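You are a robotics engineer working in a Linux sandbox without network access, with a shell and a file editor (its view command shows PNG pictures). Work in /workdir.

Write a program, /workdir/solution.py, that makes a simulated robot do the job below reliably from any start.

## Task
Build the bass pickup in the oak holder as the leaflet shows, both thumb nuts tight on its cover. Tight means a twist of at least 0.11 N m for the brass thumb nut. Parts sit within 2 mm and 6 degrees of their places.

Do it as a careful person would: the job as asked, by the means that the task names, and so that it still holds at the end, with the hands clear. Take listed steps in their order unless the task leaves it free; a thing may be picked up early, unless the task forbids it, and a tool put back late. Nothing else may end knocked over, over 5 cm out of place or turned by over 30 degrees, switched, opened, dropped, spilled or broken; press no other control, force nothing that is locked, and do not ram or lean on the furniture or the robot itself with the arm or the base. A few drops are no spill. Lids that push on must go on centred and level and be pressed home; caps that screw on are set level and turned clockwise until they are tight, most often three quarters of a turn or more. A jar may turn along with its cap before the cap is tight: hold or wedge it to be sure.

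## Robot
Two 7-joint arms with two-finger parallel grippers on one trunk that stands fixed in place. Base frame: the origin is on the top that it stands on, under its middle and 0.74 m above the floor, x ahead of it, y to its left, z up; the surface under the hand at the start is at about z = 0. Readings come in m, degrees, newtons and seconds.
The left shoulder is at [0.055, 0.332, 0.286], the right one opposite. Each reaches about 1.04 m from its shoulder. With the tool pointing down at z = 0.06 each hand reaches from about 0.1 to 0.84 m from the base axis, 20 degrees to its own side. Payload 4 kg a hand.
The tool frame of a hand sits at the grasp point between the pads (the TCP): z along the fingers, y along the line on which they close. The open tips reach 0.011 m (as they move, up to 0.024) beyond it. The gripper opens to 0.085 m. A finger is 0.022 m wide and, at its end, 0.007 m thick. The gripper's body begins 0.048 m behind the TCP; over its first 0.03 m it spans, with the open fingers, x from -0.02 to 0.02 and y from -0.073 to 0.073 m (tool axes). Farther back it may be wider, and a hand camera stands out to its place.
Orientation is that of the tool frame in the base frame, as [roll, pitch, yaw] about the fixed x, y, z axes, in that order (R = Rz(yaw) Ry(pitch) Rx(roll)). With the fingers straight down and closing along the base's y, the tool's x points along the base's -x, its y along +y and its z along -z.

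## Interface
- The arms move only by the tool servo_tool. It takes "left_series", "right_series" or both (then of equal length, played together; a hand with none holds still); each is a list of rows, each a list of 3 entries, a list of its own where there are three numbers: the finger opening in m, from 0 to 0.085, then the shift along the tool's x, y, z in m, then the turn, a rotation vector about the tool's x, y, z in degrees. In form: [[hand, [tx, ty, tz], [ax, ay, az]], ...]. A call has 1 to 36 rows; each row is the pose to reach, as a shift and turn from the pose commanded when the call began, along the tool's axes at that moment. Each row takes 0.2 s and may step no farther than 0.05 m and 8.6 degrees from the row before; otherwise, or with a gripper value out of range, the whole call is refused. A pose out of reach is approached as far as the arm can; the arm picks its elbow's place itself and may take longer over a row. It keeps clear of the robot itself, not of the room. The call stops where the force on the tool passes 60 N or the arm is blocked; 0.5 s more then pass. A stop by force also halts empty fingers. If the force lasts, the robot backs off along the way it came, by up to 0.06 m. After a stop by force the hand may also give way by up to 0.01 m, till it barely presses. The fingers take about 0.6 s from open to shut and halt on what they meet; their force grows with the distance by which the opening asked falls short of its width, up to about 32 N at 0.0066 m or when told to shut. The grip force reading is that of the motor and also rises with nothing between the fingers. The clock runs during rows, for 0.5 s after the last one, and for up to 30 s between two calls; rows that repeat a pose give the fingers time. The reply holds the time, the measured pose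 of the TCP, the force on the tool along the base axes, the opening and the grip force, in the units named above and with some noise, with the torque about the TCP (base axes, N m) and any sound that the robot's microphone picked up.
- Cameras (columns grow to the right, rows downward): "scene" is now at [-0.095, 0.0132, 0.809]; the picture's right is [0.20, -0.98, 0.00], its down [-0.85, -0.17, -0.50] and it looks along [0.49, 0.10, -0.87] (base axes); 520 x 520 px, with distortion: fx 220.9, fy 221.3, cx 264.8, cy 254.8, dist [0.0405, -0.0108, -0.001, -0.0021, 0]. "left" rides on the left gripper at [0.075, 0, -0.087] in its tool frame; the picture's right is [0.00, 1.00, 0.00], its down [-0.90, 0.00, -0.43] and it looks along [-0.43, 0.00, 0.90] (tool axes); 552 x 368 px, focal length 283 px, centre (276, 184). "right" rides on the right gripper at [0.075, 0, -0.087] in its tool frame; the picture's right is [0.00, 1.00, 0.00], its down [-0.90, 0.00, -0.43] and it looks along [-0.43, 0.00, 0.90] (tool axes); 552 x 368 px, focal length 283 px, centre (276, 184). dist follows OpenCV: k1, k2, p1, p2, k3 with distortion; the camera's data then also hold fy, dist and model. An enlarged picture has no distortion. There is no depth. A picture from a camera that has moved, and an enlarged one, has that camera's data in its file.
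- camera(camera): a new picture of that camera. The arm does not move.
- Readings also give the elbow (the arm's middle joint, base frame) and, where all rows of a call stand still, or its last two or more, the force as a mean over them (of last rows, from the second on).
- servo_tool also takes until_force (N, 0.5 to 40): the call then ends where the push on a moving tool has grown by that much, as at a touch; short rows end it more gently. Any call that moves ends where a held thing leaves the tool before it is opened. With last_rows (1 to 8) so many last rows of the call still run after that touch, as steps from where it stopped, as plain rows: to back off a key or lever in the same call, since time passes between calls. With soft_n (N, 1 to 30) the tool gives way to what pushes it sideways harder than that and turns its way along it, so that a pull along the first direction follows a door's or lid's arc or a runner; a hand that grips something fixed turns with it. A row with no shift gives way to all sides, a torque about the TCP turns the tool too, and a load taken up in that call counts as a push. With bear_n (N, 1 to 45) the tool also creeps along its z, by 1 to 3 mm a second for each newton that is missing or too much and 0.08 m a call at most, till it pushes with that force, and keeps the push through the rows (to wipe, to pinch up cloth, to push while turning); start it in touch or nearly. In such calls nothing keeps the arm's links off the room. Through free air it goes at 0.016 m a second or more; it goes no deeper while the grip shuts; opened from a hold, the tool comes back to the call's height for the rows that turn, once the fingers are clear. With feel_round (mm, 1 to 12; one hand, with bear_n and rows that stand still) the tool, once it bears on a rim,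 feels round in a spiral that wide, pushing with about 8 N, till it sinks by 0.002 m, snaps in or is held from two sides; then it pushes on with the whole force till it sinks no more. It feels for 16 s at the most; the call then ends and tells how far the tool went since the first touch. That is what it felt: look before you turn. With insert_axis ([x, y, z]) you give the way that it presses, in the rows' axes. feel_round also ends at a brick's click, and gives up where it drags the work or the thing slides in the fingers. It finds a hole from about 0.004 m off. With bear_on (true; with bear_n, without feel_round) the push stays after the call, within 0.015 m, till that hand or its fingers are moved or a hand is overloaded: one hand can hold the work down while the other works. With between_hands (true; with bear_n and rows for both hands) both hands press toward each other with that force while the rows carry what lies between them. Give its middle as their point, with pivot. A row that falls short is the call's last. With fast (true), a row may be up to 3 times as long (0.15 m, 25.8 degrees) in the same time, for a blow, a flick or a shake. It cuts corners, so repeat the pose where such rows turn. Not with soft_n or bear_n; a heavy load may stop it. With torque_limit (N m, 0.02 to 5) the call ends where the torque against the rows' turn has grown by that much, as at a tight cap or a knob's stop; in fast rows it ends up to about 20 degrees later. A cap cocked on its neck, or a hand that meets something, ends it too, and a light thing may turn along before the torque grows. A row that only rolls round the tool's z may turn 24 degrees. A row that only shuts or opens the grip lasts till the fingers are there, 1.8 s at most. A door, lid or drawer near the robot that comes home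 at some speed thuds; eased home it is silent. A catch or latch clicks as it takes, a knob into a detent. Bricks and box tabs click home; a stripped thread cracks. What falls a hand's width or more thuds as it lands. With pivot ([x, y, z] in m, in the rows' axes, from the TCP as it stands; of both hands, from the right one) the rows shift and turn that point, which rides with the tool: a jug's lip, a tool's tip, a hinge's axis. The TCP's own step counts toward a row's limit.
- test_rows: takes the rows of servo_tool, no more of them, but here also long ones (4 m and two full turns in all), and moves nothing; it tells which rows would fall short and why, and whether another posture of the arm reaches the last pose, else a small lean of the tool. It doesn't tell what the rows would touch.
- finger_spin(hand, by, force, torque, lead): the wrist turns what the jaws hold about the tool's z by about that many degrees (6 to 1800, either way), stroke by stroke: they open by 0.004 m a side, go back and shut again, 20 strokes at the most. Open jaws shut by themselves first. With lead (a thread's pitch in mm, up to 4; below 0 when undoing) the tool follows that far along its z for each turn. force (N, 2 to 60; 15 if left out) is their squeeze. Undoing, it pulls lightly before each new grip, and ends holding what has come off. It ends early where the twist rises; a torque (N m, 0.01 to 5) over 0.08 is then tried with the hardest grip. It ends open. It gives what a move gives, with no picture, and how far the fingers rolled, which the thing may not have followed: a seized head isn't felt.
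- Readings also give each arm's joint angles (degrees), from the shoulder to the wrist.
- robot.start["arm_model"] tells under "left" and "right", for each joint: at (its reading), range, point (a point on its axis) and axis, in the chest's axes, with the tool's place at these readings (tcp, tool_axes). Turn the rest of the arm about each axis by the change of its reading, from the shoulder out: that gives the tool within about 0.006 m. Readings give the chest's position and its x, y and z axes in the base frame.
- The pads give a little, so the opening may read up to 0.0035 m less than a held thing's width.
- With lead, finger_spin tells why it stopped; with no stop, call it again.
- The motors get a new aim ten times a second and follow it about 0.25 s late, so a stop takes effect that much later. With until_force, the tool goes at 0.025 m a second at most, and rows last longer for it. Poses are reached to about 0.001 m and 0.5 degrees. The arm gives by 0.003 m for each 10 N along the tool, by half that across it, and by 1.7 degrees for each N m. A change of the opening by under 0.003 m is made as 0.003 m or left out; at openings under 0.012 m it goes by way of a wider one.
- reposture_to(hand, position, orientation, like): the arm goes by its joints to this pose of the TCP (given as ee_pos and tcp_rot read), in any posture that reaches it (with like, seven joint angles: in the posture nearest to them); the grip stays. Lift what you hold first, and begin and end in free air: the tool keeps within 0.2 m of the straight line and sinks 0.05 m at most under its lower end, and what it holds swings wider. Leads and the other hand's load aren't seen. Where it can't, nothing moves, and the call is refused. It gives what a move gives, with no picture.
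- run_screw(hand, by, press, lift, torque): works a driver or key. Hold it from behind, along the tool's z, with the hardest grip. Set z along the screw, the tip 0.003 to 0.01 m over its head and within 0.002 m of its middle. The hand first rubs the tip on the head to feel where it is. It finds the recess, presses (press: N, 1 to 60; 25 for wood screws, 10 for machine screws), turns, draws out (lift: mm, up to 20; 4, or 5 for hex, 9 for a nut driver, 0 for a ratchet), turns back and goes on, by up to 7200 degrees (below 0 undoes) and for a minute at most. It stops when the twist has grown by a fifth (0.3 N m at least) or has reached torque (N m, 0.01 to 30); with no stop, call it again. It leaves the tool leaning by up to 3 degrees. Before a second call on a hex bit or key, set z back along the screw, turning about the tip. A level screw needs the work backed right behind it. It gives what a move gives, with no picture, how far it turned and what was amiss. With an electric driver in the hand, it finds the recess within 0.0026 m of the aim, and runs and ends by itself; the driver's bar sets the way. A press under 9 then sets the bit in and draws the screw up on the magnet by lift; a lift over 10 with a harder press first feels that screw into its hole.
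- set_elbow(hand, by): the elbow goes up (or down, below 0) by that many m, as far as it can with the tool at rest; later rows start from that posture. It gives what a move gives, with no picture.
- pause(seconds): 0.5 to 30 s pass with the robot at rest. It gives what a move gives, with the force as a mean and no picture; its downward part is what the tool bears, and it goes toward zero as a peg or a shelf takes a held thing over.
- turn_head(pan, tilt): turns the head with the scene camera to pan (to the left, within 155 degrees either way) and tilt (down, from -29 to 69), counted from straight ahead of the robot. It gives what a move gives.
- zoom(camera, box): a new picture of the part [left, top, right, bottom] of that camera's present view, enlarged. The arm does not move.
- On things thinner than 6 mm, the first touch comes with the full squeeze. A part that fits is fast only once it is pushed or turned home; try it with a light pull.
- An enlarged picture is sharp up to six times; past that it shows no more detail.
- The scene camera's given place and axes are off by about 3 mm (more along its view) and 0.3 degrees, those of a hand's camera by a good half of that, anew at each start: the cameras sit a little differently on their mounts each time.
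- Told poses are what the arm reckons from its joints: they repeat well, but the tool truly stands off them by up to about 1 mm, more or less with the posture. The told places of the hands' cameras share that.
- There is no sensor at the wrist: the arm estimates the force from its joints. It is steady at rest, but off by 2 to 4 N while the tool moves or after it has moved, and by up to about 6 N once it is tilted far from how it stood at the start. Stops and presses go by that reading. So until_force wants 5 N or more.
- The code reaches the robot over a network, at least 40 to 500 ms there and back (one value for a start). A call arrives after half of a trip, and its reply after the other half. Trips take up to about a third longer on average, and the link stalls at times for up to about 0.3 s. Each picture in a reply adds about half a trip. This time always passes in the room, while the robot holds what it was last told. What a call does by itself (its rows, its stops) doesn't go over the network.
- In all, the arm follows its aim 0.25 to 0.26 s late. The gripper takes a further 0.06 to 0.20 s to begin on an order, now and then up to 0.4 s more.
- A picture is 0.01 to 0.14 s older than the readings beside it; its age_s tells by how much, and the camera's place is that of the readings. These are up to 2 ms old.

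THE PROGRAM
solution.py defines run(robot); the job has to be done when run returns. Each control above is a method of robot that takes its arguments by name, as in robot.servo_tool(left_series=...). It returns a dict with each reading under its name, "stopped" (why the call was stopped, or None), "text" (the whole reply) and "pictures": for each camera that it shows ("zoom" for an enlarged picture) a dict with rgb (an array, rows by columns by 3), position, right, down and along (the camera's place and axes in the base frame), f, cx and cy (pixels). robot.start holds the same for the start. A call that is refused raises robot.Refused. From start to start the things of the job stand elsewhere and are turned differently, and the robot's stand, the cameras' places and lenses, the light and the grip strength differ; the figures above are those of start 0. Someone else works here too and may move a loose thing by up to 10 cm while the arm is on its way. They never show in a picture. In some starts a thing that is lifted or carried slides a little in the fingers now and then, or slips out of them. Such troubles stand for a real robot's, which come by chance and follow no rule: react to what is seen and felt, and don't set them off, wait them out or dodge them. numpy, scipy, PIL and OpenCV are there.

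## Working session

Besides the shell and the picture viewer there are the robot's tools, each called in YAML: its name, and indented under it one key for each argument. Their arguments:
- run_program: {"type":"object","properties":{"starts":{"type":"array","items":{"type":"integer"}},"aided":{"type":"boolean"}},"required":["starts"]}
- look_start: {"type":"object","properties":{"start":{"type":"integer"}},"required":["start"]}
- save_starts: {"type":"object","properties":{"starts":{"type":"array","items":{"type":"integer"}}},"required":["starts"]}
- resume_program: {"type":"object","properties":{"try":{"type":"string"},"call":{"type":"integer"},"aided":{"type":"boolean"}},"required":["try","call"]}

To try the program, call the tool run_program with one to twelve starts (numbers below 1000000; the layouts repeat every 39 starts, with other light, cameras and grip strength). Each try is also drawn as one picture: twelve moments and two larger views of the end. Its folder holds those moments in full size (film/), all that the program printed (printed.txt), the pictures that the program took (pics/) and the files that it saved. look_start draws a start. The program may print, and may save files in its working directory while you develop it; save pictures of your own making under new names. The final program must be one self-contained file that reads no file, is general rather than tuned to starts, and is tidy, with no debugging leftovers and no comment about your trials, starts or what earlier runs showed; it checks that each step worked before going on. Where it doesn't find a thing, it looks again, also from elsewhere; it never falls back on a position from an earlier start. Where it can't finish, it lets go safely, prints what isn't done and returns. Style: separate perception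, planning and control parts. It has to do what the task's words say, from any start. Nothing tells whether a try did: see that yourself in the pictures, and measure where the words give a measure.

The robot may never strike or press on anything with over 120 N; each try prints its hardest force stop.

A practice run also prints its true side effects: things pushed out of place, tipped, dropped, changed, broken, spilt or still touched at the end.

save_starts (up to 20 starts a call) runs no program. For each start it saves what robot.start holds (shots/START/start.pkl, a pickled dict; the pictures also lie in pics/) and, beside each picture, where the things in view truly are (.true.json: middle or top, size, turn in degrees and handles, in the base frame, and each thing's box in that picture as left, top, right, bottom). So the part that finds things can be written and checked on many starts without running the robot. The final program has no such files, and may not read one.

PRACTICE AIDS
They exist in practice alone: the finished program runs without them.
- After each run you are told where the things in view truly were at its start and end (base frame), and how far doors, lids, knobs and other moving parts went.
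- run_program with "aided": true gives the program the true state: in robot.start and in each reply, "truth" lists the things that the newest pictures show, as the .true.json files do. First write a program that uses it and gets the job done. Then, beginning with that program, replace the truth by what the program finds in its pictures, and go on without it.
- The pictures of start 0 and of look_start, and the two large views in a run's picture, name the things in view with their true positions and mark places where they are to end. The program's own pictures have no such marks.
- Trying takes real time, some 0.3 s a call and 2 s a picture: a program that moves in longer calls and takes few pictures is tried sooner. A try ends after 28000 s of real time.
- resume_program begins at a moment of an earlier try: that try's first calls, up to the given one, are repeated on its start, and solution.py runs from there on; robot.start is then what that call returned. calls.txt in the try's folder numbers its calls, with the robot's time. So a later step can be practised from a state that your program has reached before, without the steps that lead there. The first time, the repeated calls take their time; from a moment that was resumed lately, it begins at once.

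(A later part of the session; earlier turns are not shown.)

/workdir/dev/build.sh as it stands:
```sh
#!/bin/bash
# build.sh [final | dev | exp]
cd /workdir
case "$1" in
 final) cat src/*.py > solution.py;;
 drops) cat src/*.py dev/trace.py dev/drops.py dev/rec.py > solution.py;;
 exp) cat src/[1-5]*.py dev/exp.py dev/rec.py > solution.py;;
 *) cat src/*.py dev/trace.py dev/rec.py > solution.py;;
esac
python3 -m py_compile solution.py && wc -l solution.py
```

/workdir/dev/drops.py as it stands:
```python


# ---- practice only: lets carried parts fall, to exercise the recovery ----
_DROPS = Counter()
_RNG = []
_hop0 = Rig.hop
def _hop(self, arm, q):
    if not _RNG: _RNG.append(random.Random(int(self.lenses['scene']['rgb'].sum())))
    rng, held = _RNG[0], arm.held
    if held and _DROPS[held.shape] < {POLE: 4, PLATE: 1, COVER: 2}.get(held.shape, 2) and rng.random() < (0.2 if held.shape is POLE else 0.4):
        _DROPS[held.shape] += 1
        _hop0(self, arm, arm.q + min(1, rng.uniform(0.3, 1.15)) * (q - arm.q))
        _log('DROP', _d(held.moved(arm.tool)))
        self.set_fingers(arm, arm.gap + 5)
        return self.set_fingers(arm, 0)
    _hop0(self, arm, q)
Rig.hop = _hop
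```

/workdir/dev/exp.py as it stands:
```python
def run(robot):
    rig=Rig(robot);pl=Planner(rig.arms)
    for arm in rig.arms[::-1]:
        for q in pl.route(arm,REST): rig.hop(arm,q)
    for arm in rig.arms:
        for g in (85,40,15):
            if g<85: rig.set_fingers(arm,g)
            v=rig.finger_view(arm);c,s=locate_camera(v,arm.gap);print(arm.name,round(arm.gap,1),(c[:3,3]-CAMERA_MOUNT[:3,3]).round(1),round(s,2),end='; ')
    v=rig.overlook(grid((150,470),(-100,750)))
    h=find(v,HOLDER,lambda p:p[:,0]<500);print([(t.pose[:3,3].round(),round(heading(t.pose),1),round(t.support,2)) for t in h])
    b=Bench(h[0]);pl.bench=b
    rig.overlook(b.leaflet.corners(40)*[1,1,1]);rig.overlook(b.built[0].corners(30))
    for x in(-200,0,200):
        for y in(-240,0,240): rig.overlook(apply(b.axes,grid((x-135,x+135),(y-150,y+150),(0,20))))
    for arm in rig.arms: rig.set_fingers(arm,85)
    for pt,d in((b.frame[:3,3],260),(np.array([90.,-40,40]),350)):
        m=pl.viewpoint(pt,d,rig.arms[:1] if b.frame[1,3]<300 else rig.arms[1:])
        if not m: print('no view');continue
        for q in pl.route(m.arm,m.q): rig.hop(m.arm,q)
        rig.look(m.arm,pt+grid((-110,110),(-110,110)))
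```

```bash
cd /workdir && export OMP_NUM_THREADS=1 OPENBLAS_NUM_THREADS=1 && grep "fetching\|observe.*pole\|SETB" runs/057_start136/log.txt | head -16 | sed 's/, /,/g' | cut -c1-160; python3 dev/resume.py 052_136 428 "near pole 5" 40
```

```text
   0   0.5 fetching [pole@[268.3,232.6,9.5] h0 up1.00 s0.52,Move(right [268.3,232.6,33.2] tilt0 yaw90 gap25 c3.9)]
   2   4.8 fetching [pole@[270.0,228.1,7.6] h-12 up0.28 s0.73,Move(right [294.0,240.1,31.1] tilt0 yaw0 gap0 c3.0 stroke [-80.  -0.])]
   4  10.2 fetching [pole@[267.9,226.6,6.8] h-9 up0.25 s0.79,Move(right [291.9,238.7,31.1] tilt0 yaw0 gap0 c2.8 stroke [-80.  -0.])]
  11  15.5 observe gone ['pole@[188.2,226.6,6.8] h-9 up0.25 s0.79'] new ['pole@[261.0,225.4,4.6] h150 up0.00 s0.56']
  11  16.2 fetching [pole@[261.0,225.4,4.6] h150 up0.00 s0.56,Move(right [262.1,227.2,35.7] tilt20 yaw60 gap0 c2.5 stroke [-33.  11.])]
  13  22.1 fetching [pole@[261.6,225.6,4.6] h153 up0.00 s0.66,Move(right [262.6,227.5,35.7] tilt20 yaw60 gap0 c2.0 stroke [-33.  11.])]
  21  24.7 observe gone ['pole@[228.8,236.2,4.6] h153 up0.00 s0.66'] new ['pole@[249.6,233.3,4.6] h147 up0.00 s0.77']
  21  27.2 fetching [pole@[249.6,233.3,4.6] h147 up0.00 s0.77,Move(right [227.8,222.4,25.6] tilt0 yaw36 gap0 c-6.6 stroke [65. 47.])]
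  23  35.8 fetching [pole@[248.7,232.8,4.6] h147 up0.00 s0.78,Move(right [226.9,221.9,25.6] tilt0 yaw36 gap0 c-6.9 stroke [65. 47.])]
  30  42.2 observe gone ['pole@[313.3,280.2,4.6] h147 up0.00 s0.78'] new ['pole@[302.0,258.0,4.6] h48 up0.00 s0.89']
  30  42.2 fetching [pole@[302.0,258.0,4.6] h48 up0.00 s0.89,Move(left [311.2,268.2,26.5] tilt-38 yaw48 gap25 c2.3)]
  36  44.6 fetching [pole@[302.0,259.0,4.6] h48 up0.00 s0.63,Move(left [311.2,269.2,26.5] tilt-38 yaw48 gap25 c0.9)]
  46  45.1 fetching [pole@[364.9,267.2,9.5] h120 up1.00 s1.00,Move(left [364.9,267.2,33.2] tilt0 yaw135 gap25 c5.5)]
  49  47.4 fetching [pole@[365.8,267.0,9.5] h0 up1.00 s0.74,Move(left [365.8,267.0,33.2] tilt0 yaw135 gap25 c4.4)]
2492 solution.py
state at 428 near pole 5
```

resume_program:
  try: "052_start136"
  call: 428

```text
start 136: the program ran to its end; ended at 1049 s after 33 calls; force stops 0; side effects: none; picture: runs/058_start136/film.png
truly, at the start (base frame, m): pickup base plate middle [0.164, -0.17, 0.019], turned -151.0 degrees; bar magnet middle [0.416, 0.016, 0.003], turned -93.0 degrees; wound coil middle [0.388, 0.175, 0.007], turned 153.0 degrees; bar magnet middle [0.364, -0.111, 0.003], turned 121.0 degrees; wound coil middle [0.431, 0.392, 0.007], turned -35.0 degrees; steel pole middle [0.353, 0.413, 0.01], turned 157.0 degrees; steel pole middle [0.383, 0.113, 0.01], turned 29.0 degrees; steel pole middle [0.265, 0.234, 0.006], turned 87.0 degrees; steel pole middle [0.313, -0.001, 0.01], turned 6.0 degrees; steel pole middle [0.353, 0.088, 0.01], turned -31.0 degrees; steel pole middle [0.366, -0.017, 0.01], turned -146.0 degrees; pickup cover middle [0.289, -0.093, 0.012], turned -90.0 degrees; pickup leaflet middle [0.561, 0.11, 0.133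], turned -93.0 degrees; pole block middle [0.209, 0.342, 0.006], turned -90.0 degrees; burnt valve middle [0.246, -0.301, 0.063], turned -105.0 degrees; output valve middle [0.192, -0.301, 0.063], turned -62.0 degrees
truly, at the end (base frame, m): pickup base plate middle [0.285, 0.126, 0.035], turned -90.0 degrees; wound coil middle [0.297, 0.126, 0.035], turned 90.0 degrees; wound coil middle [0.273, 0.127, 0.035], turned -90.0 degrees; steel pole middle [0.273, 0.145, 0.037], turned 147.0 degrees; steel pole middle [0.273, 0.127, 0.037], turned 109.0 degrees; steel pole middle [0.272, 0.109, 0.037], turned -170.0 degrees; steel pole middle [0.297, 0.144, 0.037], turned 34.0 degrees; steel pole middle [0.297, 0.108, 0.037], turned 12.0 degrees; steel pole middle [0.273, 0.163, 0.037], turned 129.0 degrees; steel pole middle [0.297, 0.126, 0.037], turned 10.0 degrees; steel pole middle [0.297, 0.162, 0.037], turned -146.0 degrees; pickup cover middle [0.289, -0.093, 0.012], turned -90.0 degrees
undone ['cover', 'right thumb nut', 'left thumb nut'] []
real time 48 cpu 17
```

```bash
cd /workdir && grep "fetching\|observe.*pole\|SETB" runs/058_start136/log.txt | head -16 | sed 's/, /,/g' | cut -c1-160
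```

```text
   0   1.5 fetching [pole@[260.3,226.9,4.6] h90 up0.00 s0.49,Move(right [284.3,238.9,31.1] tilt0 yaw0 gap0 c4.1 stroke [-80.  -0.])]
   2   5.2 observe gone [] new ['pole@[292.0,227.5,9.4] h-1 up0.01 s0.70']
   2   7.8 fetching [pole@[258.6,225.4,9.7] h-165 up0.82 s1.17,Move(right [258.0,234.6,36.4] tilt-10 yaw92 gap25 c4.6)]
   4  12.0 observe gone ['pole@[292.0,227.5,9.4] h-1 up0.01 s0.70'] new []
   4  14.1 fetching [pole@[259.4,225.3,9.5] h-165 up0.83 s0.84,Move(right [285.0,229.4,32.0] tilt0 yaw90 gap0 c1.7 stroke [-45.  -0.])]
  14  14.5 fetching [pole@[184.5,-12.7,9.5] h90 up1.00 s1.00,Move(right [184.5,-12.7,33.2] tilt0 yaw90 gap25 c2.2)]
  16  16.0 fetching [pole@[184.2,-11.6,9.5] h-0 up1.00 s0.69,Move(right [184.2,-11.6,33.2] tilt0 yaw90 gap25 c1.2)]
```

```bash
cd /workdir && grep -H "fetching \[base plate@[^h]*h[-0-9]* up-0\.[4-9]" runs/*/log.txt | sed 's/, /,/g; s/runs.//; s/.log.txt//' | cut -c1-105 | awk -F: '{c[$1]++; if (c[$1]<=2) print}'; echo; grep -H "fetching \[\(cover\|coil\|magnet\)@[^h]*h[-0-9]* up\(-\|0\.[0-8]\)" runs/0[45]*/log.txt | sed 's/, /,/g; s/runs.//; s/.log.txt//' | cut -c1-100 | awk -F: '{c[$1]++; if (c[$1]<=1) print}'
```

```text
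026_start31:  21  22.2 fetching [base plate@[238.0,28.4,12.0] h-76 up-0.66 s0.71,Move(right [208.0,46.0,6
026_start31:  23  28.4 fetching [base plate@[237.3,28.4,14.1] h-77 up-0.64 s0.46,Move(right [208.3,46.2,7
035_start56:  25  33.1 fetching [base plate@[144.5,9.8,13.8] h102 up-0.62 s0.63,Move(right [172.4,-9.6,68
035_start70:  24  33.4 fetching [base plate@[220.1,-101.4,16.1] h79 up-0.59 s0.78,Move(left [246.3,-82.2,
035_start70:  29  36.1 fetching [base plate@[220.1,-101.4,16.1] h79 up-0.59 s0.78,Move(left [246.3,-82.2,
040_start82:  26  55.5 fetching [base plate@[185.0,232.8,17.5] h141 up-0.58 s0.73,Move(right [216.4,235.9
040_start85:  24  37.1 fetching [base plate@[242.6,77.4,11.8] h87 up-0.66 s0.76,Move(right [268.8,100.4,6
040_start86:  27  37.6 fetching [base plate@[245.8,316.3,12.2] h115 up-0.73 s0.86,Move(right [281.4,305.8
040_start89:  25  50.3 fetching [base plate@[191.6,-2.2,18.8] h86 up-0.62 s0.70,Move(left [214.9,-5.9,74.
040_start90:  24  37.4 fetching [base plate@[166.3,114.6,18.5] h89 up-0.64 s0.68,Move(right [191.2,138.0,
043_start100:  25  44.2 fetching [base plate@[145.3,-109.5,11.6] h78 up-0.70 s0.74,Move(left [176.6,-91.6
043_start100:  30  47.3 fetching [base plate@[145.3,-109.5,11.6] h78 up-0.70 s0.74,Move(left [176.6,-91.6
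043_start104:  24  50.6 fetching [base plate@[233.2,-14.6,20.9] h88 up-0.55 s0.74,Move(right [255.0,6.6,7
043_start94:  25  42.9 fetching [base plate@[153.5,-148.4,11.5] h42 up-0.64 s0.66,Move(left [187.2,-150.5
043_start96:  31  46.0 fetching [base plate@[196.2,-54.9,15.6] h60 up-0.63 s0.70,Move(left [216.5,-67.0,7
046_start109:  23  32.7 fetching [base plate@[215.9,-102.3,21.6] h80 up-0.57 s0.73,Move(left [236.8,-107.
050_start109:  23  40.8 fetching [base plate@[215.0,-101.9,23.5] h80 up-0.57 s0.74,Move(left [235.9,-106.
050_start118:  25  42.4 fetching [base plate@[125.3,-77.8,16.1] h89 up-0.61 s0.68,Move(left [148.4,-77.5,
050_start123:  24  48.2 fetching [base plate@[188.7,-51.9,15.4] h64 up-0.63 s0.70,Move(right [220.8,-40.4
050_start123:  26  50.2 fetching [base plate@[188.7,-51.9,15.4] h64 up-0.63 s0.70,Move(right [220.8,-40.4
050_start124:  24  37.3 fetching [base plate@[244.0,78.3,10.5] h87 up-0.65 s0.76,Move(right [270.2,101.5,
052_start133:  24  45.8 fetching [base plate@[148.6,-143.0,13.3] h41 up-0.68 s0.72,Move(left [165.7,-162.
052_start135:  31  45.0 fetching [base plate@[196.4,-57.1,13.5] h60 up-0.63 s0.71,Move(left [228.8,-48.4,
052_start136:  23  52.9 fetching [base plate@[167.7,-172.7,15.2] h31 up-0.63 s0.67,Move(left [199.1,-181.
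052_start136:  28  55.1 fetching [base plate@[167.7,-172.7,15.2] h31 up-0.63 s0.67,Move(left [199.1,-181.
052_start139:  24  40.7 fetching [base plate@[150.3,-109.6,13.7] h78 up-0.64 s0.65,Move(left [178.8,-91.2
052_start139:  30  43.0 fetching [base plate@[150.3,-109.6,13.7] h78 up-0.64 s0.65,Move(left [178.8,-91.2

040_start80:  84  56.3 fetching [magnet@[442.9,124.6,7.2] h162 up-0.07 s1.21,Move(right [427.7,129.5
040_start86: 116  69.3 fetching [coil@[241.2,568.7,11.6] h15 up-0.44 s0.70,Move(left [225.9,564.7,31
040_start87:  78  50.7 fetching [magnet@[435.3,70.5,8.3] h109 up0.02 s1.32,Move(left [435.3,70.5,30.
043_start93:  77  61.8 fetching [magnet@[313.8,-82.9,32.4] h20 up0.22 s0.53,Move(right [313.8,-82.9,
043_start94:  66  54.0 fetching [magnet@[197.4,130.2,7.5] h19 up-0.00 s0.78,Move(left [201.4,131.6,2
043_start97:  90  69.6 fetching [magnet@[274.8,127.3,32.3] h100 up-0.18 s0.85,Move(left [277.5,111.6
050_start117:  61  72.2 fetching [magnet@[204.1,36.3,18.6] h114 up-0.61 s0.79,Move(right [197.7,50.5
052_start128:  72  50.5 fetching [magnet@[414.9,70.6,7.5] h111 up0.00 s0.57,Move(left [414.9,70.6,29
```

```bash
cd /workdir && ls && ls src dev && wc src/* && cat dev/build.sh
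```

```text
__pycache__
dev
pics
runs
shots
solution.py
src
start0
dev:
base.py
build.sh
calls.py
drops.py
ed.py
evalfind.py
exp.py
foot.py
foot2.py
gleamfeat.py
gleamset.py
gleamshow.py
hops.py
insp.py
insp2.py
kin.py
layouts.pkl
layouts.py
lg.sh
lib.py
lie.py
load.py
lost.py
lying.py
lyset.pkl
lyset.py
lyshow.py
map.py
meas.py
moved.py
near.py
phantoms.py
polebad.py
poleev.py
polefeat.py
poleset.py
pops.py
reachmap.py
rec.py
refine.py
refine0.py
regev.py
regsum.py
resume.py
seemiss.py
seen.py
sheet.py
show.py
slips.py
spins.py
spot.py
src_021
src_024
src_034
src_043
src_045
src_050
src_052
src_056
stats.py
stops.py
survey0.py
t1.py
t2.py
t_survey.py
trace.py
why.py
x1.py
x2.py

src:
10_geometry.py
20_drawings.py
30_perception.py
31_finding.py
40_kinematics.py
41_planner.py
50_control.py
60_job.py
   192    863   6533 src/10_geometry.py
   216   1471  10309 src/20_drawings.py
   233   1781  13970 src/30_perception.py
   425   2877  22551 src/31_finding.py
   274   1862  14419 src/40_kinematics.py
   518   4157  31641 src/41_planner.py
   123    657   6084 src/50_control.py
   406   1964  18346 src/60_job.py
  2387  15632 123853 total
#!/bin/bash
# build.sh [final | dev | exp]
cd /workdir
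case "$1" in
 final) cat src/*.py > solution.py;;
 drops) cat src/*.py dev/trace.py dev/drops.py dev/rec.py > solution.py;;
 exp) cat src/[1-5]*.py dev/exp.py dev/rec.py > solution.py;;
 *) cat src/*.py dev/trace.py dev/rec.py > solution.py;;
esac
python3 -m py_compile solution.py && wc -l solution.py
```

```bash
cd /workdir && cat src/31_finding.py
```

```text
# ======================================================================================
# Perception: finding things, and keeping track of the bench
# ======================================================================================

# Least and greatest brightness, warmth (red over blue) and redness (red over green), against the bench.
TINTS = {HOLDER: [((-1.2, 0.35, 0.14), (0.3, 0.9, 0.36))],
         PLATE: [((-1.7, 0.25, 0.2), (0.3, 1.2, 0.8))],
         COVER: [((-3.0, -0.2, -0.1), (-0.3, 0.1, 0.08))],
         COIL: [((-0.6, 0.1, -0.02), (0.9, 0.42, 0.14)), ((-0.9, 0.8, 0.36), (0.6, 1.3, 0.65))],  # bobbin and wire
         MAGNET: [((-1.5, -0.3, -0.1), (0.1, -0.03, 0.04))],
         NUT: [((-1.2, 0.72, 0.08), (0.8, 1.8, 0.33)),
               ((0.1, 0.45, 0.0), (1.5, 0.9, 0.12)), ((-1.6, 1.3, 0.2), (0.0, 2.0, 0.46))],  # its gleam and its shade
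         POLE: [((-0.75, -0.25, -0.12), (2.5, 0.25, 0.12))]}
SURE = 0.42  # the support from which a thing counts as seen
PLAIN = 0.6  # the support from which no other explanation is sought


def resting(shape, rotation):
    """The pose of a shape that is turned so and then set on the ground, with its middle over the origin."""
    thing = Thing(shape, rotation)
    return shift(*-thing.middle[:2], -thing.bottom) @ rotation


def attitudes(shape):
    """The ways in which a thing rests on a level surface, the usual one first. The plate may lean on its studs."""
    turns = {HOLDER: [], PLATE: [(129, 0)], MAGNET: [(90, 0)], COIL: [(90, 0)], POLE: [(0, 90)],
             COVER: [(90, 0), (0, 180)], NUT: [(0, 90), (0, 180)]}
    return [resting(shape, turn(*angles)) for angles in [(0, 0)] + turns[shape]]


def tinted(view, shape):
    return np.max([cv2.inRange(view.tints, *bounds) for bounds in TINTS[shape]], 0) // 255


def coloured(view, shape, points):
    """Whether the picture has the shape's colour at half of these points."""
    return sample(tinted(view, shape).astype('f4'), view.project(points)[None]).mean() >= 0.5


def top_spots(thing):
    """Points on the top of a thing."""
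    shape = thing.shape
    return apply(thing.pose, grid(SIDES, SIDES, [1]) * [0.22 * shape.length, 0.22 * shape.width, shape.height])


def best_seen(things):
    return max(things, key=lambda thing: thing.support)


def settle(view, thing, reach, turning=0.0, blockers=()):
    """Measures a thing whose place is known to within a reach and a turn."""
    seen = [gleam(view, thing, reach, about(turning, 3))] if thing.shape is POLE and thing.lean > 45 else []
    if not seen or thing.bottom > 1 or thing.askew:
        step = max(0.8, reach / 8)
        poses = [thing.tipped(z=angle) for angle in about(turning, np.degrees(3 * step / max(thing.shape.length, 20)))]
        pose = scan(view, thing.shape, poses, grid(about(reach, step), about(reach, step)), step, blockers)
        upright = abs(pose[2, :3]) > 0.7
        spread = np.r_[np.where(upright, 0.2, 5), 5 * upright]
        seen.append(fit(view, thing.shape, pose, spread.clip(2) if thing.askew else spread, 1.5 * step, blockers))
    return best_seen(seen)


def unsettle(view, thing):
    """Measures a thing that may lean on others, starting from a level pose that looks roughly alike."""
    across = thing.pose[:3, 2 if thing.on_edge else 1]
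    along = np.cross(across, (0, 0, 1))
    pitches, rolls = (about(36, 12), about(36, 12)) if thing.shape.round else (about(30, 6), about(30, 15))
    poses = [thing.tipped(*pitch * across + roll * along) for pitch in pitches for roll in rolls]
    pose = scan(view, thing.shape, poses, grid(about(6, 1.5), about(6, 1.5)), 1.5)
    depth = 1.5 if thing.shape.round else 6
    for reach in (3, 1.5):
        thing = fit(view, thing.shape, pose, [depth, depth, depth, 8, 6, 4], reach)
        pose = thing.pose
    return thing


def floors(things):
    """The solids on which a part can come to rest: the bench top and the things that are not round."""
    return solids_of(thing for thing in things if not thing.shape.round) + [layer(0)]


def levels(view, pixel, rise, others):
    """The heights of the surfaces on which a thing whose middle shows near this pixel could rest."""
    solids = [solid for solid in floors(others) if min(solid.half[:2]) > 3]
    tops = np.array([solid.corners()[:, 2].max() for solid in solids])
    places = np.array([view.on_level(pixel, top + rise) for top in tops])
    borne = distances(places - [0, 0, rise], solids).diagonal() < 3
    tops = np.sort(tops[borne & (distances(places, solids).min(-1) > -3)])
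    return tops[np.diff(tops, append=FAR) > 2]


def laid(view, shape, attitude, level, pixels):
    """The shape in an attitude and at a level, moved and turned to where it best suits a patch of pixels."""
    start = Thing(shape, attitude)
    step = np.clip(shape.length / 25, 1.0, 4.0)
    spin = 6 if not shape.round else 12 if start.lean else 180
    angles = range(0, 360 if start.askew or shape in (COVER, NUT) and start.lean else 180, spin)
    places = view.on_level(pixels, level + start.middle[2])
    places = np.unique((places / step).round(), axis=0) * step * [1, 1, 0]
    poses = [shift(*places.mean(0)[:2], level) @ turn(z=angle) @ attitude for angle in angles]
    rough = [gleam(view, Thing(shape, poses[0]), 9, angles)] if shape is POLE and start.lean else []
    if not rough or level > 1 or start.askew:
        rough.append(Thing(shape, scan(view, shape, poses, places - places.mean(0), step)))
    seen = [settle(view, thing, step * (1.5 if shape.round else 2), spin % 180 / 2) for thing in rough]
    return best_seen(seen)


def separation(thing, others):
    """The least distance between a thing and others; it is below zero where they cut into each other."""
    if not others:
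        return FAR
    shape, solids = thing.shape, solids_of(others)
    core = min(shape.width, shape.height) / 2 if shape.round else 0
    least = min(distances(thing.outline(), solids).min(), distances(thing.middle, solids).min() - core)
    if shape is COVER:  # it is hollow
        return least
    return min(least, distances(np.vstack([other.outline() for other in others]), thing.solids).min())


def possible(thing, others):
    """Whether a thing rests on something, and cuts into nothing that is as large, and so as sure, as itself."""
    larger = [other for other in others if other.shape.length >= thing.shape.length]
    if thing.shape.round and not thing.askew:
        borne = distances([*thing.middle[:2], thing.bottom - 1], floors(others)).min() < 1.5
    else:
        borne = thing.bottom < (3 if thing.shape.round else 10) or separation(thing, others) < 4
    return borne and min(separation(thing, larger), thing.bottom) > (-6 if thing.askew else -3)


def held_up(thing, others):
    """Whether something is there to prop a thing up; a round one that leans needs that at its upper half."""
    if not (thing.shape.round and thing.askew and others):
        return separation(thing, others) < 3
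    upward = thing.pose[:3, 2] * np.sign(thing.pose[2, 2]) * thing.shape.height / 2
    return distances(thing.middle + np.linspace(0, upward, 3), solids_of(others)).min() < thing.shape.width / 2 + 3


def credit(view, thing, others):
    """The support of a thing, less for an unlikely way of resting; none for a wrong colour or an impossible place."""
    shape = thing.shape
    if shape.round:
        spots = [thing.middle + 0.3 * shape.width * grid(SIDES, SIDES, SIDES)]
        spots += [top_spots(thing)] if thing.lean < 3 else []
        if not all(coloured(view, shape, points) for points in spots):
            return 0.0
    if not possible(thing, others):
        return 0.0
    overturned = thing.lean > 3 or thing.upside_down
    propped = thing.askew and not thing.on_studs or thing.bottom > 2
    return thing.support - 0.06 * overturned - propped * (0.05 if held_up(thing, others) else 0.3)


def explain(view, shape, pixels, others, thorough):
    """The most credible thing of a shape at a patch of pixels, and its credit."""
    def best(things):
        credits = [(thing, credit(view, thing, others)) for thing in things]
        return max(credits, key=lambda pair: pair[1], default=(None, 0))

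    def at_rest(ways):
        return [laid(view, shape, attitude, level, pixels) for attitude in ways
                for level in levels(view, pixels.mean(0), Thing(shape, attitude).middle[2], others)]

    plain = at_rest(attitudes(shape)) if shape.round else [laid(view, shape, np.eye(4), 0, pixels)]
    if not thorough or best(plain)[1] > PLAIN:
        return best(plain)
    if shape.round:
        starts = [thing for thing in plain if thing.bottom > 10 and thing.support > 0.28]
        starts = sorted(starts, key=lambda thing: -thing.support)[:3]
        walls = floors(others)[:-1]
        if walls and -5 < distances(view.on_level(pixels.mean(0), 9), walls).min() < 16:  # it may lean against one
            plain.append(laid(view, shape, resting(shape, turn(y=55)), 0, pixels))
            starts += [replace(plain[-1], pose=plain[-1].tipped(z=spin)) for spin in (0, 180)]
    else:
        plain += at_rest(attitudes(shape)[1:])
        starts = [laid(view, shape, np.eye(4), level, pixels) for level in (8, 20, 32, 44)] + plain[1:]
    return best(plain + [unsettle(view, thing) for thing in starts])


def patches(view, shape, free):
    """Patches of pixels that have the colour and roughly the size of the shape, the plainest first."""
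    scale = view.bench_scale()
    alike = tinted(view, shape) * view.usable
    for _ in range(KIT.get(shape, 1) + 8):
        likeness = blurred(alike * free, 0.22 * min(shape.width, 30) * scale)
        if likeness.max() < 0.5:
            return
        labels, _ = ndimage.label(likeness > 0.3)
        patch = labels == labels.flat[likeness.argmax()]
        before = free.sum()
        if 0.25 < patch.sum() / scale ** 2 / (shape.length * shape.width) < 15:
            yield np.argwhere(patch)[:, ::-1] + 0.5
        if free.sum() == before:
            alike[patch] = 0


def blobs(view, shape, free):
    """Discs of pixels round small spots that are lighter or darker than all round them, the plainest first.
    A steel part mirrors the bench; it shows only by its top, its gleam or its shadow."""
    scale = view.bench_scale()
    smooth = blurred(view.tints[..., 0], 3.2 * scale)
    xx, yy, xy = (cv2.Sobel(smooth, -1, *orders) for orders in ((2, 0), (0, 2), (1, 1)))
    marked = (abs(xx + yy) - np.hypot(xx - yy, 2 * xy)) * (3.2 * scale) ** 2 / 8
    peaks = (marked == ndimage.maximum_filter(marked, int(10 * scale))) & (marked > 0.008) & (tinted(view, shape) > 0)
    unexplained = blurred(norm(view.field) * view.usable, 4 * scale)
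    disc = grid(about(9 * scale, 0.7 * scale), about(9 * scale, 0.7 * scale))[:, :2]
    disc = disc[norm(disc) < 9 * scale]
    for row, column in sorted(np.argwhere(peaks & (unexplained > 0.02)), key=lambda at: -marked[at[0], at[1]])[:60]:
        if free[row, column]:
            yield disc + (column + 0.5, row + 0.5)


def counterpart(view, thing, others):
    """The one of some others, if any, that is the same thing: it has the same place, or shows at the same spot."""
    def distance(other):
        aside = norm(view.project(other.middle) - view.project(thing.middle)) / view.scale(thing.middle)
        return min(norm(other.middle - thing.middle), 1.5 * aside)

    near = [other for other in others if distance(other) < max(8.5, 0.6 * thing.shape.width)]
    return min(near, key=distance, default=None)


def find(view, shape, within, known=(), thorough=False):
    """Things of one shape besides the known ones: likely parts of the picture are tried against its edges.
    A thorough search also allows for things that lean on others."""
    free = view.beside(solids_of(thing for thing in known if thing.shape is shape))
    found = []
    for pixels in (blobs if shape is POLE else patches)(view, shape, free):
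        if within(view.on_level(pixels, shape.height / 2)).mean() > 0.5:
            thing, worth = explain(view, shape, pixels, [*known, *found], thorough)
            if worth > SURE and within(thing.middle[None])[0] and not counterpart(view, thing, found):
                found.append(thing)
                view.mask_edges(thing)
                free &= view.beside(thing.solids)
    return found


def locate(view, thing):
    """Moves a fixed thing from its place in the drawing to where it shows; tells whether it does."""
    seen = settle(view, thing, thing.shape.length / 6, 6)
    if seen.support > 0.25:
        thing.pose, thing.support = seen.pose, seen.support
    return seen.support > 0.25


def locate_camera(view, gap):
    """The true place of a hand's camera in the tool frame, from a view of its fingers in that frame."""
    pads = Shape('rubber', finger_pads(gap, 1.5))
    pose = scan(view, pads, [np.eye(4)], grid(about(6, 0.75), about(6, 0.75), about(7.5, 0.75)), 0.75)
    starts = [shift(*nudge) @ pose for nudge in grid(about(1, 1), about(1, 1), about(1, 1))]
    seen = best_seen(fit(view, pads, start, [3, 3, 3, 0.03, 0.03, 0.1], 0.8) for start in starts)
    return inverse(seen.pose) @ view.pose, seen.support


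def measure_held(view, tool, held):
    """The held thing in the tool frame, measured afresh; it may have slid or tipped between the pads."""
    spread = [3, 0.5, 0.7, 0.4, 2, 0.4]
    seen = fit(view, held.shape, tool @ held.pose, spread, 1.5)
    if seen.support < SURE:
        poses = [held.moved(tool).tipped(*angle * tool[:3, 1]) for angle in about(32, 4)]
        slides = grid(about(9, 0.75), zs=about(4, 2)) @ tool[:3, :3].T
        slid = fit(view, held.shape, scan(view, held.shape, poses, slides, 0.75), [3, 0.5, 2, 0.4, 3, 0.4], 1.5)
        seen = slid if slid.support > seen.support + 0.08 else seen
    return seen.moved(inverse(tool))


class Bench:
    """What is known of the work place, of the loose parts and of the pickup so far."""

    def __init__(self, holder):
        self.anchor = levelled(holder.pose) @ turn(z=180 * (heading(holder.pose) < 0))  # it is screwed down here
        self.frame = self.anchor  # where it seems to be from the hand's present place
        self.seats = leaflet_steps()
        self.pole_block = Thing(POLE_BLOCK, self.axes @ POLE_BLOCK_PLACE)
        self.leaflet = Thing(LEAFLET, self.axes @ LEAFLET_PLACE)
        self.loose = []
        self.failures = []  # the places at which a part could not be taken
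        self.cells = apply(self.axes, grid(np.arange(-320, 300, 20), np.arange(-360, 360, 20), [8]))
        self.doubt = self.within(self.cells) * 1.0  # how likely each cell is to hold a part that is not known

    @property
    def axes(self):
        """The frame of the work place: at the holder, x away from the robot and y to its left."""
        return self.anchor @ turn(z=-90)

    @property
    def built(self):
        return [Thing(seat.shape, self.frame @ seat.pose) for seat in self.seats if seat.pose is not None]

    @property
    def things(self):
        return self.built + [self.pole_block] + self.loose

    @property
    def fixtures(self):
        """The tall things that the arms must keep away from."""
        around = [solid.moved(self.axes) for solid in WALLS + NEXT_PLACE]
        return around + [LEAFLET_STAND.moved(self.leaflet.pose)] + HEAD_POST + ROOM

    @property
    def strays(self):
        """The loose parts that lie on or over the holder."""
        over = block((-86, 86), (-34, 34), (15, FAR)).moved(self.frame)
        return [thing for thing in self.loose
                if distances(thing.outline(), [over]).min() < 0 and self.troubles(thing) < 6]

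    def troubles(self, thing):
        return sum(norm(place - thing.middle) < 12 for place in self.failures)

    def target(self, seat):
        return self.frame @ seat.host.pose @ seat.place

    def within(self, points):
        """Which points lie over the part of the bench where parts can be."""
        points = points * [1, 1, 0] + [0, 0, 3]
        inside = (distances(points, [WORK_AREA.moved(self.axes)])[:, 0] < 0) & (points[:, 0] > -40)
        return inside & (distances(points, self.fixtures).min(1) > -8) & (distances(points, ARM_FEET).min(1) > 2)

    def follow(self):
        """Anchors the holder where it was last measured, and moves all that the head saw along with it."""
        move = shift(*(self.frame - self.anchor)[:2, 3])
        self.anchor = levelled(self.frame)
        self.cells = apply(move, self.cells)
        for thing in [self.pole_block, self.leaflet] + self.loose:
            thing.pose = move @ thing.pose

    def suspect(self, point):
        """A part has gone from here."""
        self.doubt += 3 * self.within(self.cells) * np.exp(-norm((self.cells - point)[:, :2]) / 70)

    def forget(self, thing):
        """A part could not be taken; it has to be found afresh."""
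        self.failures.append(thing.middle)
        if thing in self.loose:
            self.loose.remove(thing)

    def likeliest(self):
        """The place at which a look is most likely to turn up a part that is not known."""
        nearness = np.exp(-(norm(self.cells[:, None] - self.cells) / 80) ** 2)
        best = (nearness @ self.doubt).argmax()
        self.doubt *= 1 - 0.7 * nearness[best]
        return self.cells[best]

    def observe(self, view):
        """Brings the loose parts up to date with a view."""
        view.usable &= view.beside([LEAFLET_STAND.shrunk(3).moved(self.leaflet.pose), POST_STEM] + POST_FOOT)
        self.doubt[view.shows(self.cells)] *= 0.15
        expected = [thing for thing in self.loose if view.shows(thing.corners(3)).all()]
        pickup = joined(self.built, self.frame)
        known, blockers = self.built + [self.pole_block], solids_of(self.strays)
        for thing in (pickup, self.pole_block):
            seen = settle(view, thing, 5, 0, blockers) if view.shows(thing.outline()).any() else thing
            view.mask_edges(seen if seen.support > 0.15 else thing, blockers)
        view.usable &= view.beside([screw.moved(self.frame) for screw in SCREWS])
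        for shape, count in KIT.items():
            if sum(thing.shape is shape for thing in known) < count:
                known += self.observe_shape(view, shape, known, expected)

    def observe_shape(self, view, shape, known, expected):
        """Updates the loose parts of one shape, and gives them."""
        before = [thing for thing in self.loose if thing.shape is shape]
        elsewhere = [thing for thing in before if thing not in expected]
        thorough = len(elsewhere) + sum(thing.shape is shape for thing in known) < KIT[shape]
        later = [thing for thing in self.loose if thing not in known and thing.shape is not shape]
        again = {thing: settle(view, thing, 6, 4 if not shape.round else 15 if thing.lean > 45 else 0)
                 for thing in before if view.shows(thing.outline()).any()}
        fresh, confirmed = find(view, shape, self.within, known + later, thorough), []
        for thing in sorted(before, key=lambda thing: thing.bottom):
            seen, rival = again.get(thing), counterpart(view, thing, fresh)
            if rival:
                fresh.remove(rival)
                alike = rival.pose[:3, 2] @ thing.pose[:3, 2] >= 0.7
                if not seen or rival.support > seen.support + (-0.05 if alike else 0.12):
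                    seen = rival
            if seen and seen is not rival:
                view.mask_edges(seen if seen.support > 0.15 else thing)
            if (seen and seen.support > (0.8 * SURE if thing in expected else thing.support)
                    and possible(seen, known) and not counterpart(view, seen, confirmed)):
                thing.pose, thing.support = seen.pose, seen.support
                confirmed.append(thing)
            elif thing in expected or not possible(thing, known):
                self.loose.remove(thing)
                self.suspect(thing.middle)
        self.loose += fresh
        return [thing for thing in self.loose if thing.shape is shape]

    def register(self, view, blockers=(), reach=4.0):
        """Measures the pickup from where the hand is now, which takes up the arm's own error there."""
        pickup = joined(self.built, self.frame).shape
        rough = settle(view, Thing(pickup, self.anchor), reach, reach / 5, blockers)
        seen = fit(view, pickup, rough.pose, [2, 2, 1, 0.05, 0.05, 0.5], 1.0, blockers, least=0.15)
        if seen.support > 0.3:
            self.frame = seen.pose
        return seen.support > 0.3

    def remeasure(self, view, seat):
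        """Measures where a seated part lies within its play."""
        others = solids_of(Thing(other.shape, self.frame @ other.pose)
                           for other in self.seats if other.pose is not None and other is not seat)
        seen = fit(view, seat.shape, self.target(seat), [0.3, 0.3, 0, 0, 0, 0.2], 1.0, others, least=0.3)
        if seen.support > 0.25:
            seat.pose = inverse(self.frame) @ seen.pose

    def inspect(self, view, seat):
        """The part at a seat, measured with freedom to sit high or askew, and whether it shows where it should."""
        shape, expected, blockers = seat.shape, Thing(seat.shape, self.target(seat)), solids_of(self.built)
        for thing in self.built if shape.round else ():
            view.mask_edges(thing, expected.solids)
        pose = scan(view, shape, [expected.pose], grid(zs=np.arange(-4, seat.entry + 2, 0.5)), 1.0, blockers)
        if shape.round:
            seen = fit(view, shape, pose, [0.3, 0.3, 3, 0.5, 0.5, 0], 1.0, blockers, least=0.4)
            seen.support *= coloured(view, shape, top_spots(seen))
            return seen, seen.support > 0.3 and -3 < seen.middle[2] - expected.middle[2] < 1.6
        seen = fit(view, shape, pose, [1.5, 1.5, 1, 1, 2, 1.5], 2.0, blockers, least=0.4)
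        home = fit(view, shape, expected.pose, [0.4, 0.4, 0.3, 0.2, 0.2, 0.3], 0.8, blockers, least=0.4)
        seen = home if home.support > 0.92 * seen.support else seen
        seen.support *= shape is PLATE or not coloured(view, PLATE, top_spots(seen))
        errors = (view.project(seen.corners()) - view.project(expected.corners())) / view.scale(expected.middle)
        upward = unit(view.project(expected.middle + [0, 0, 1]) - view.project(expected.middle))
        return seen, seen.support > 0.3 and abs(errors @ upward).max() < 1.6 and norm(errors).max() < 3

    def accept(self, view, seat):
        seat.pose = seat.host.pose @ seat.place
        self.remeasure(view, seat)
```

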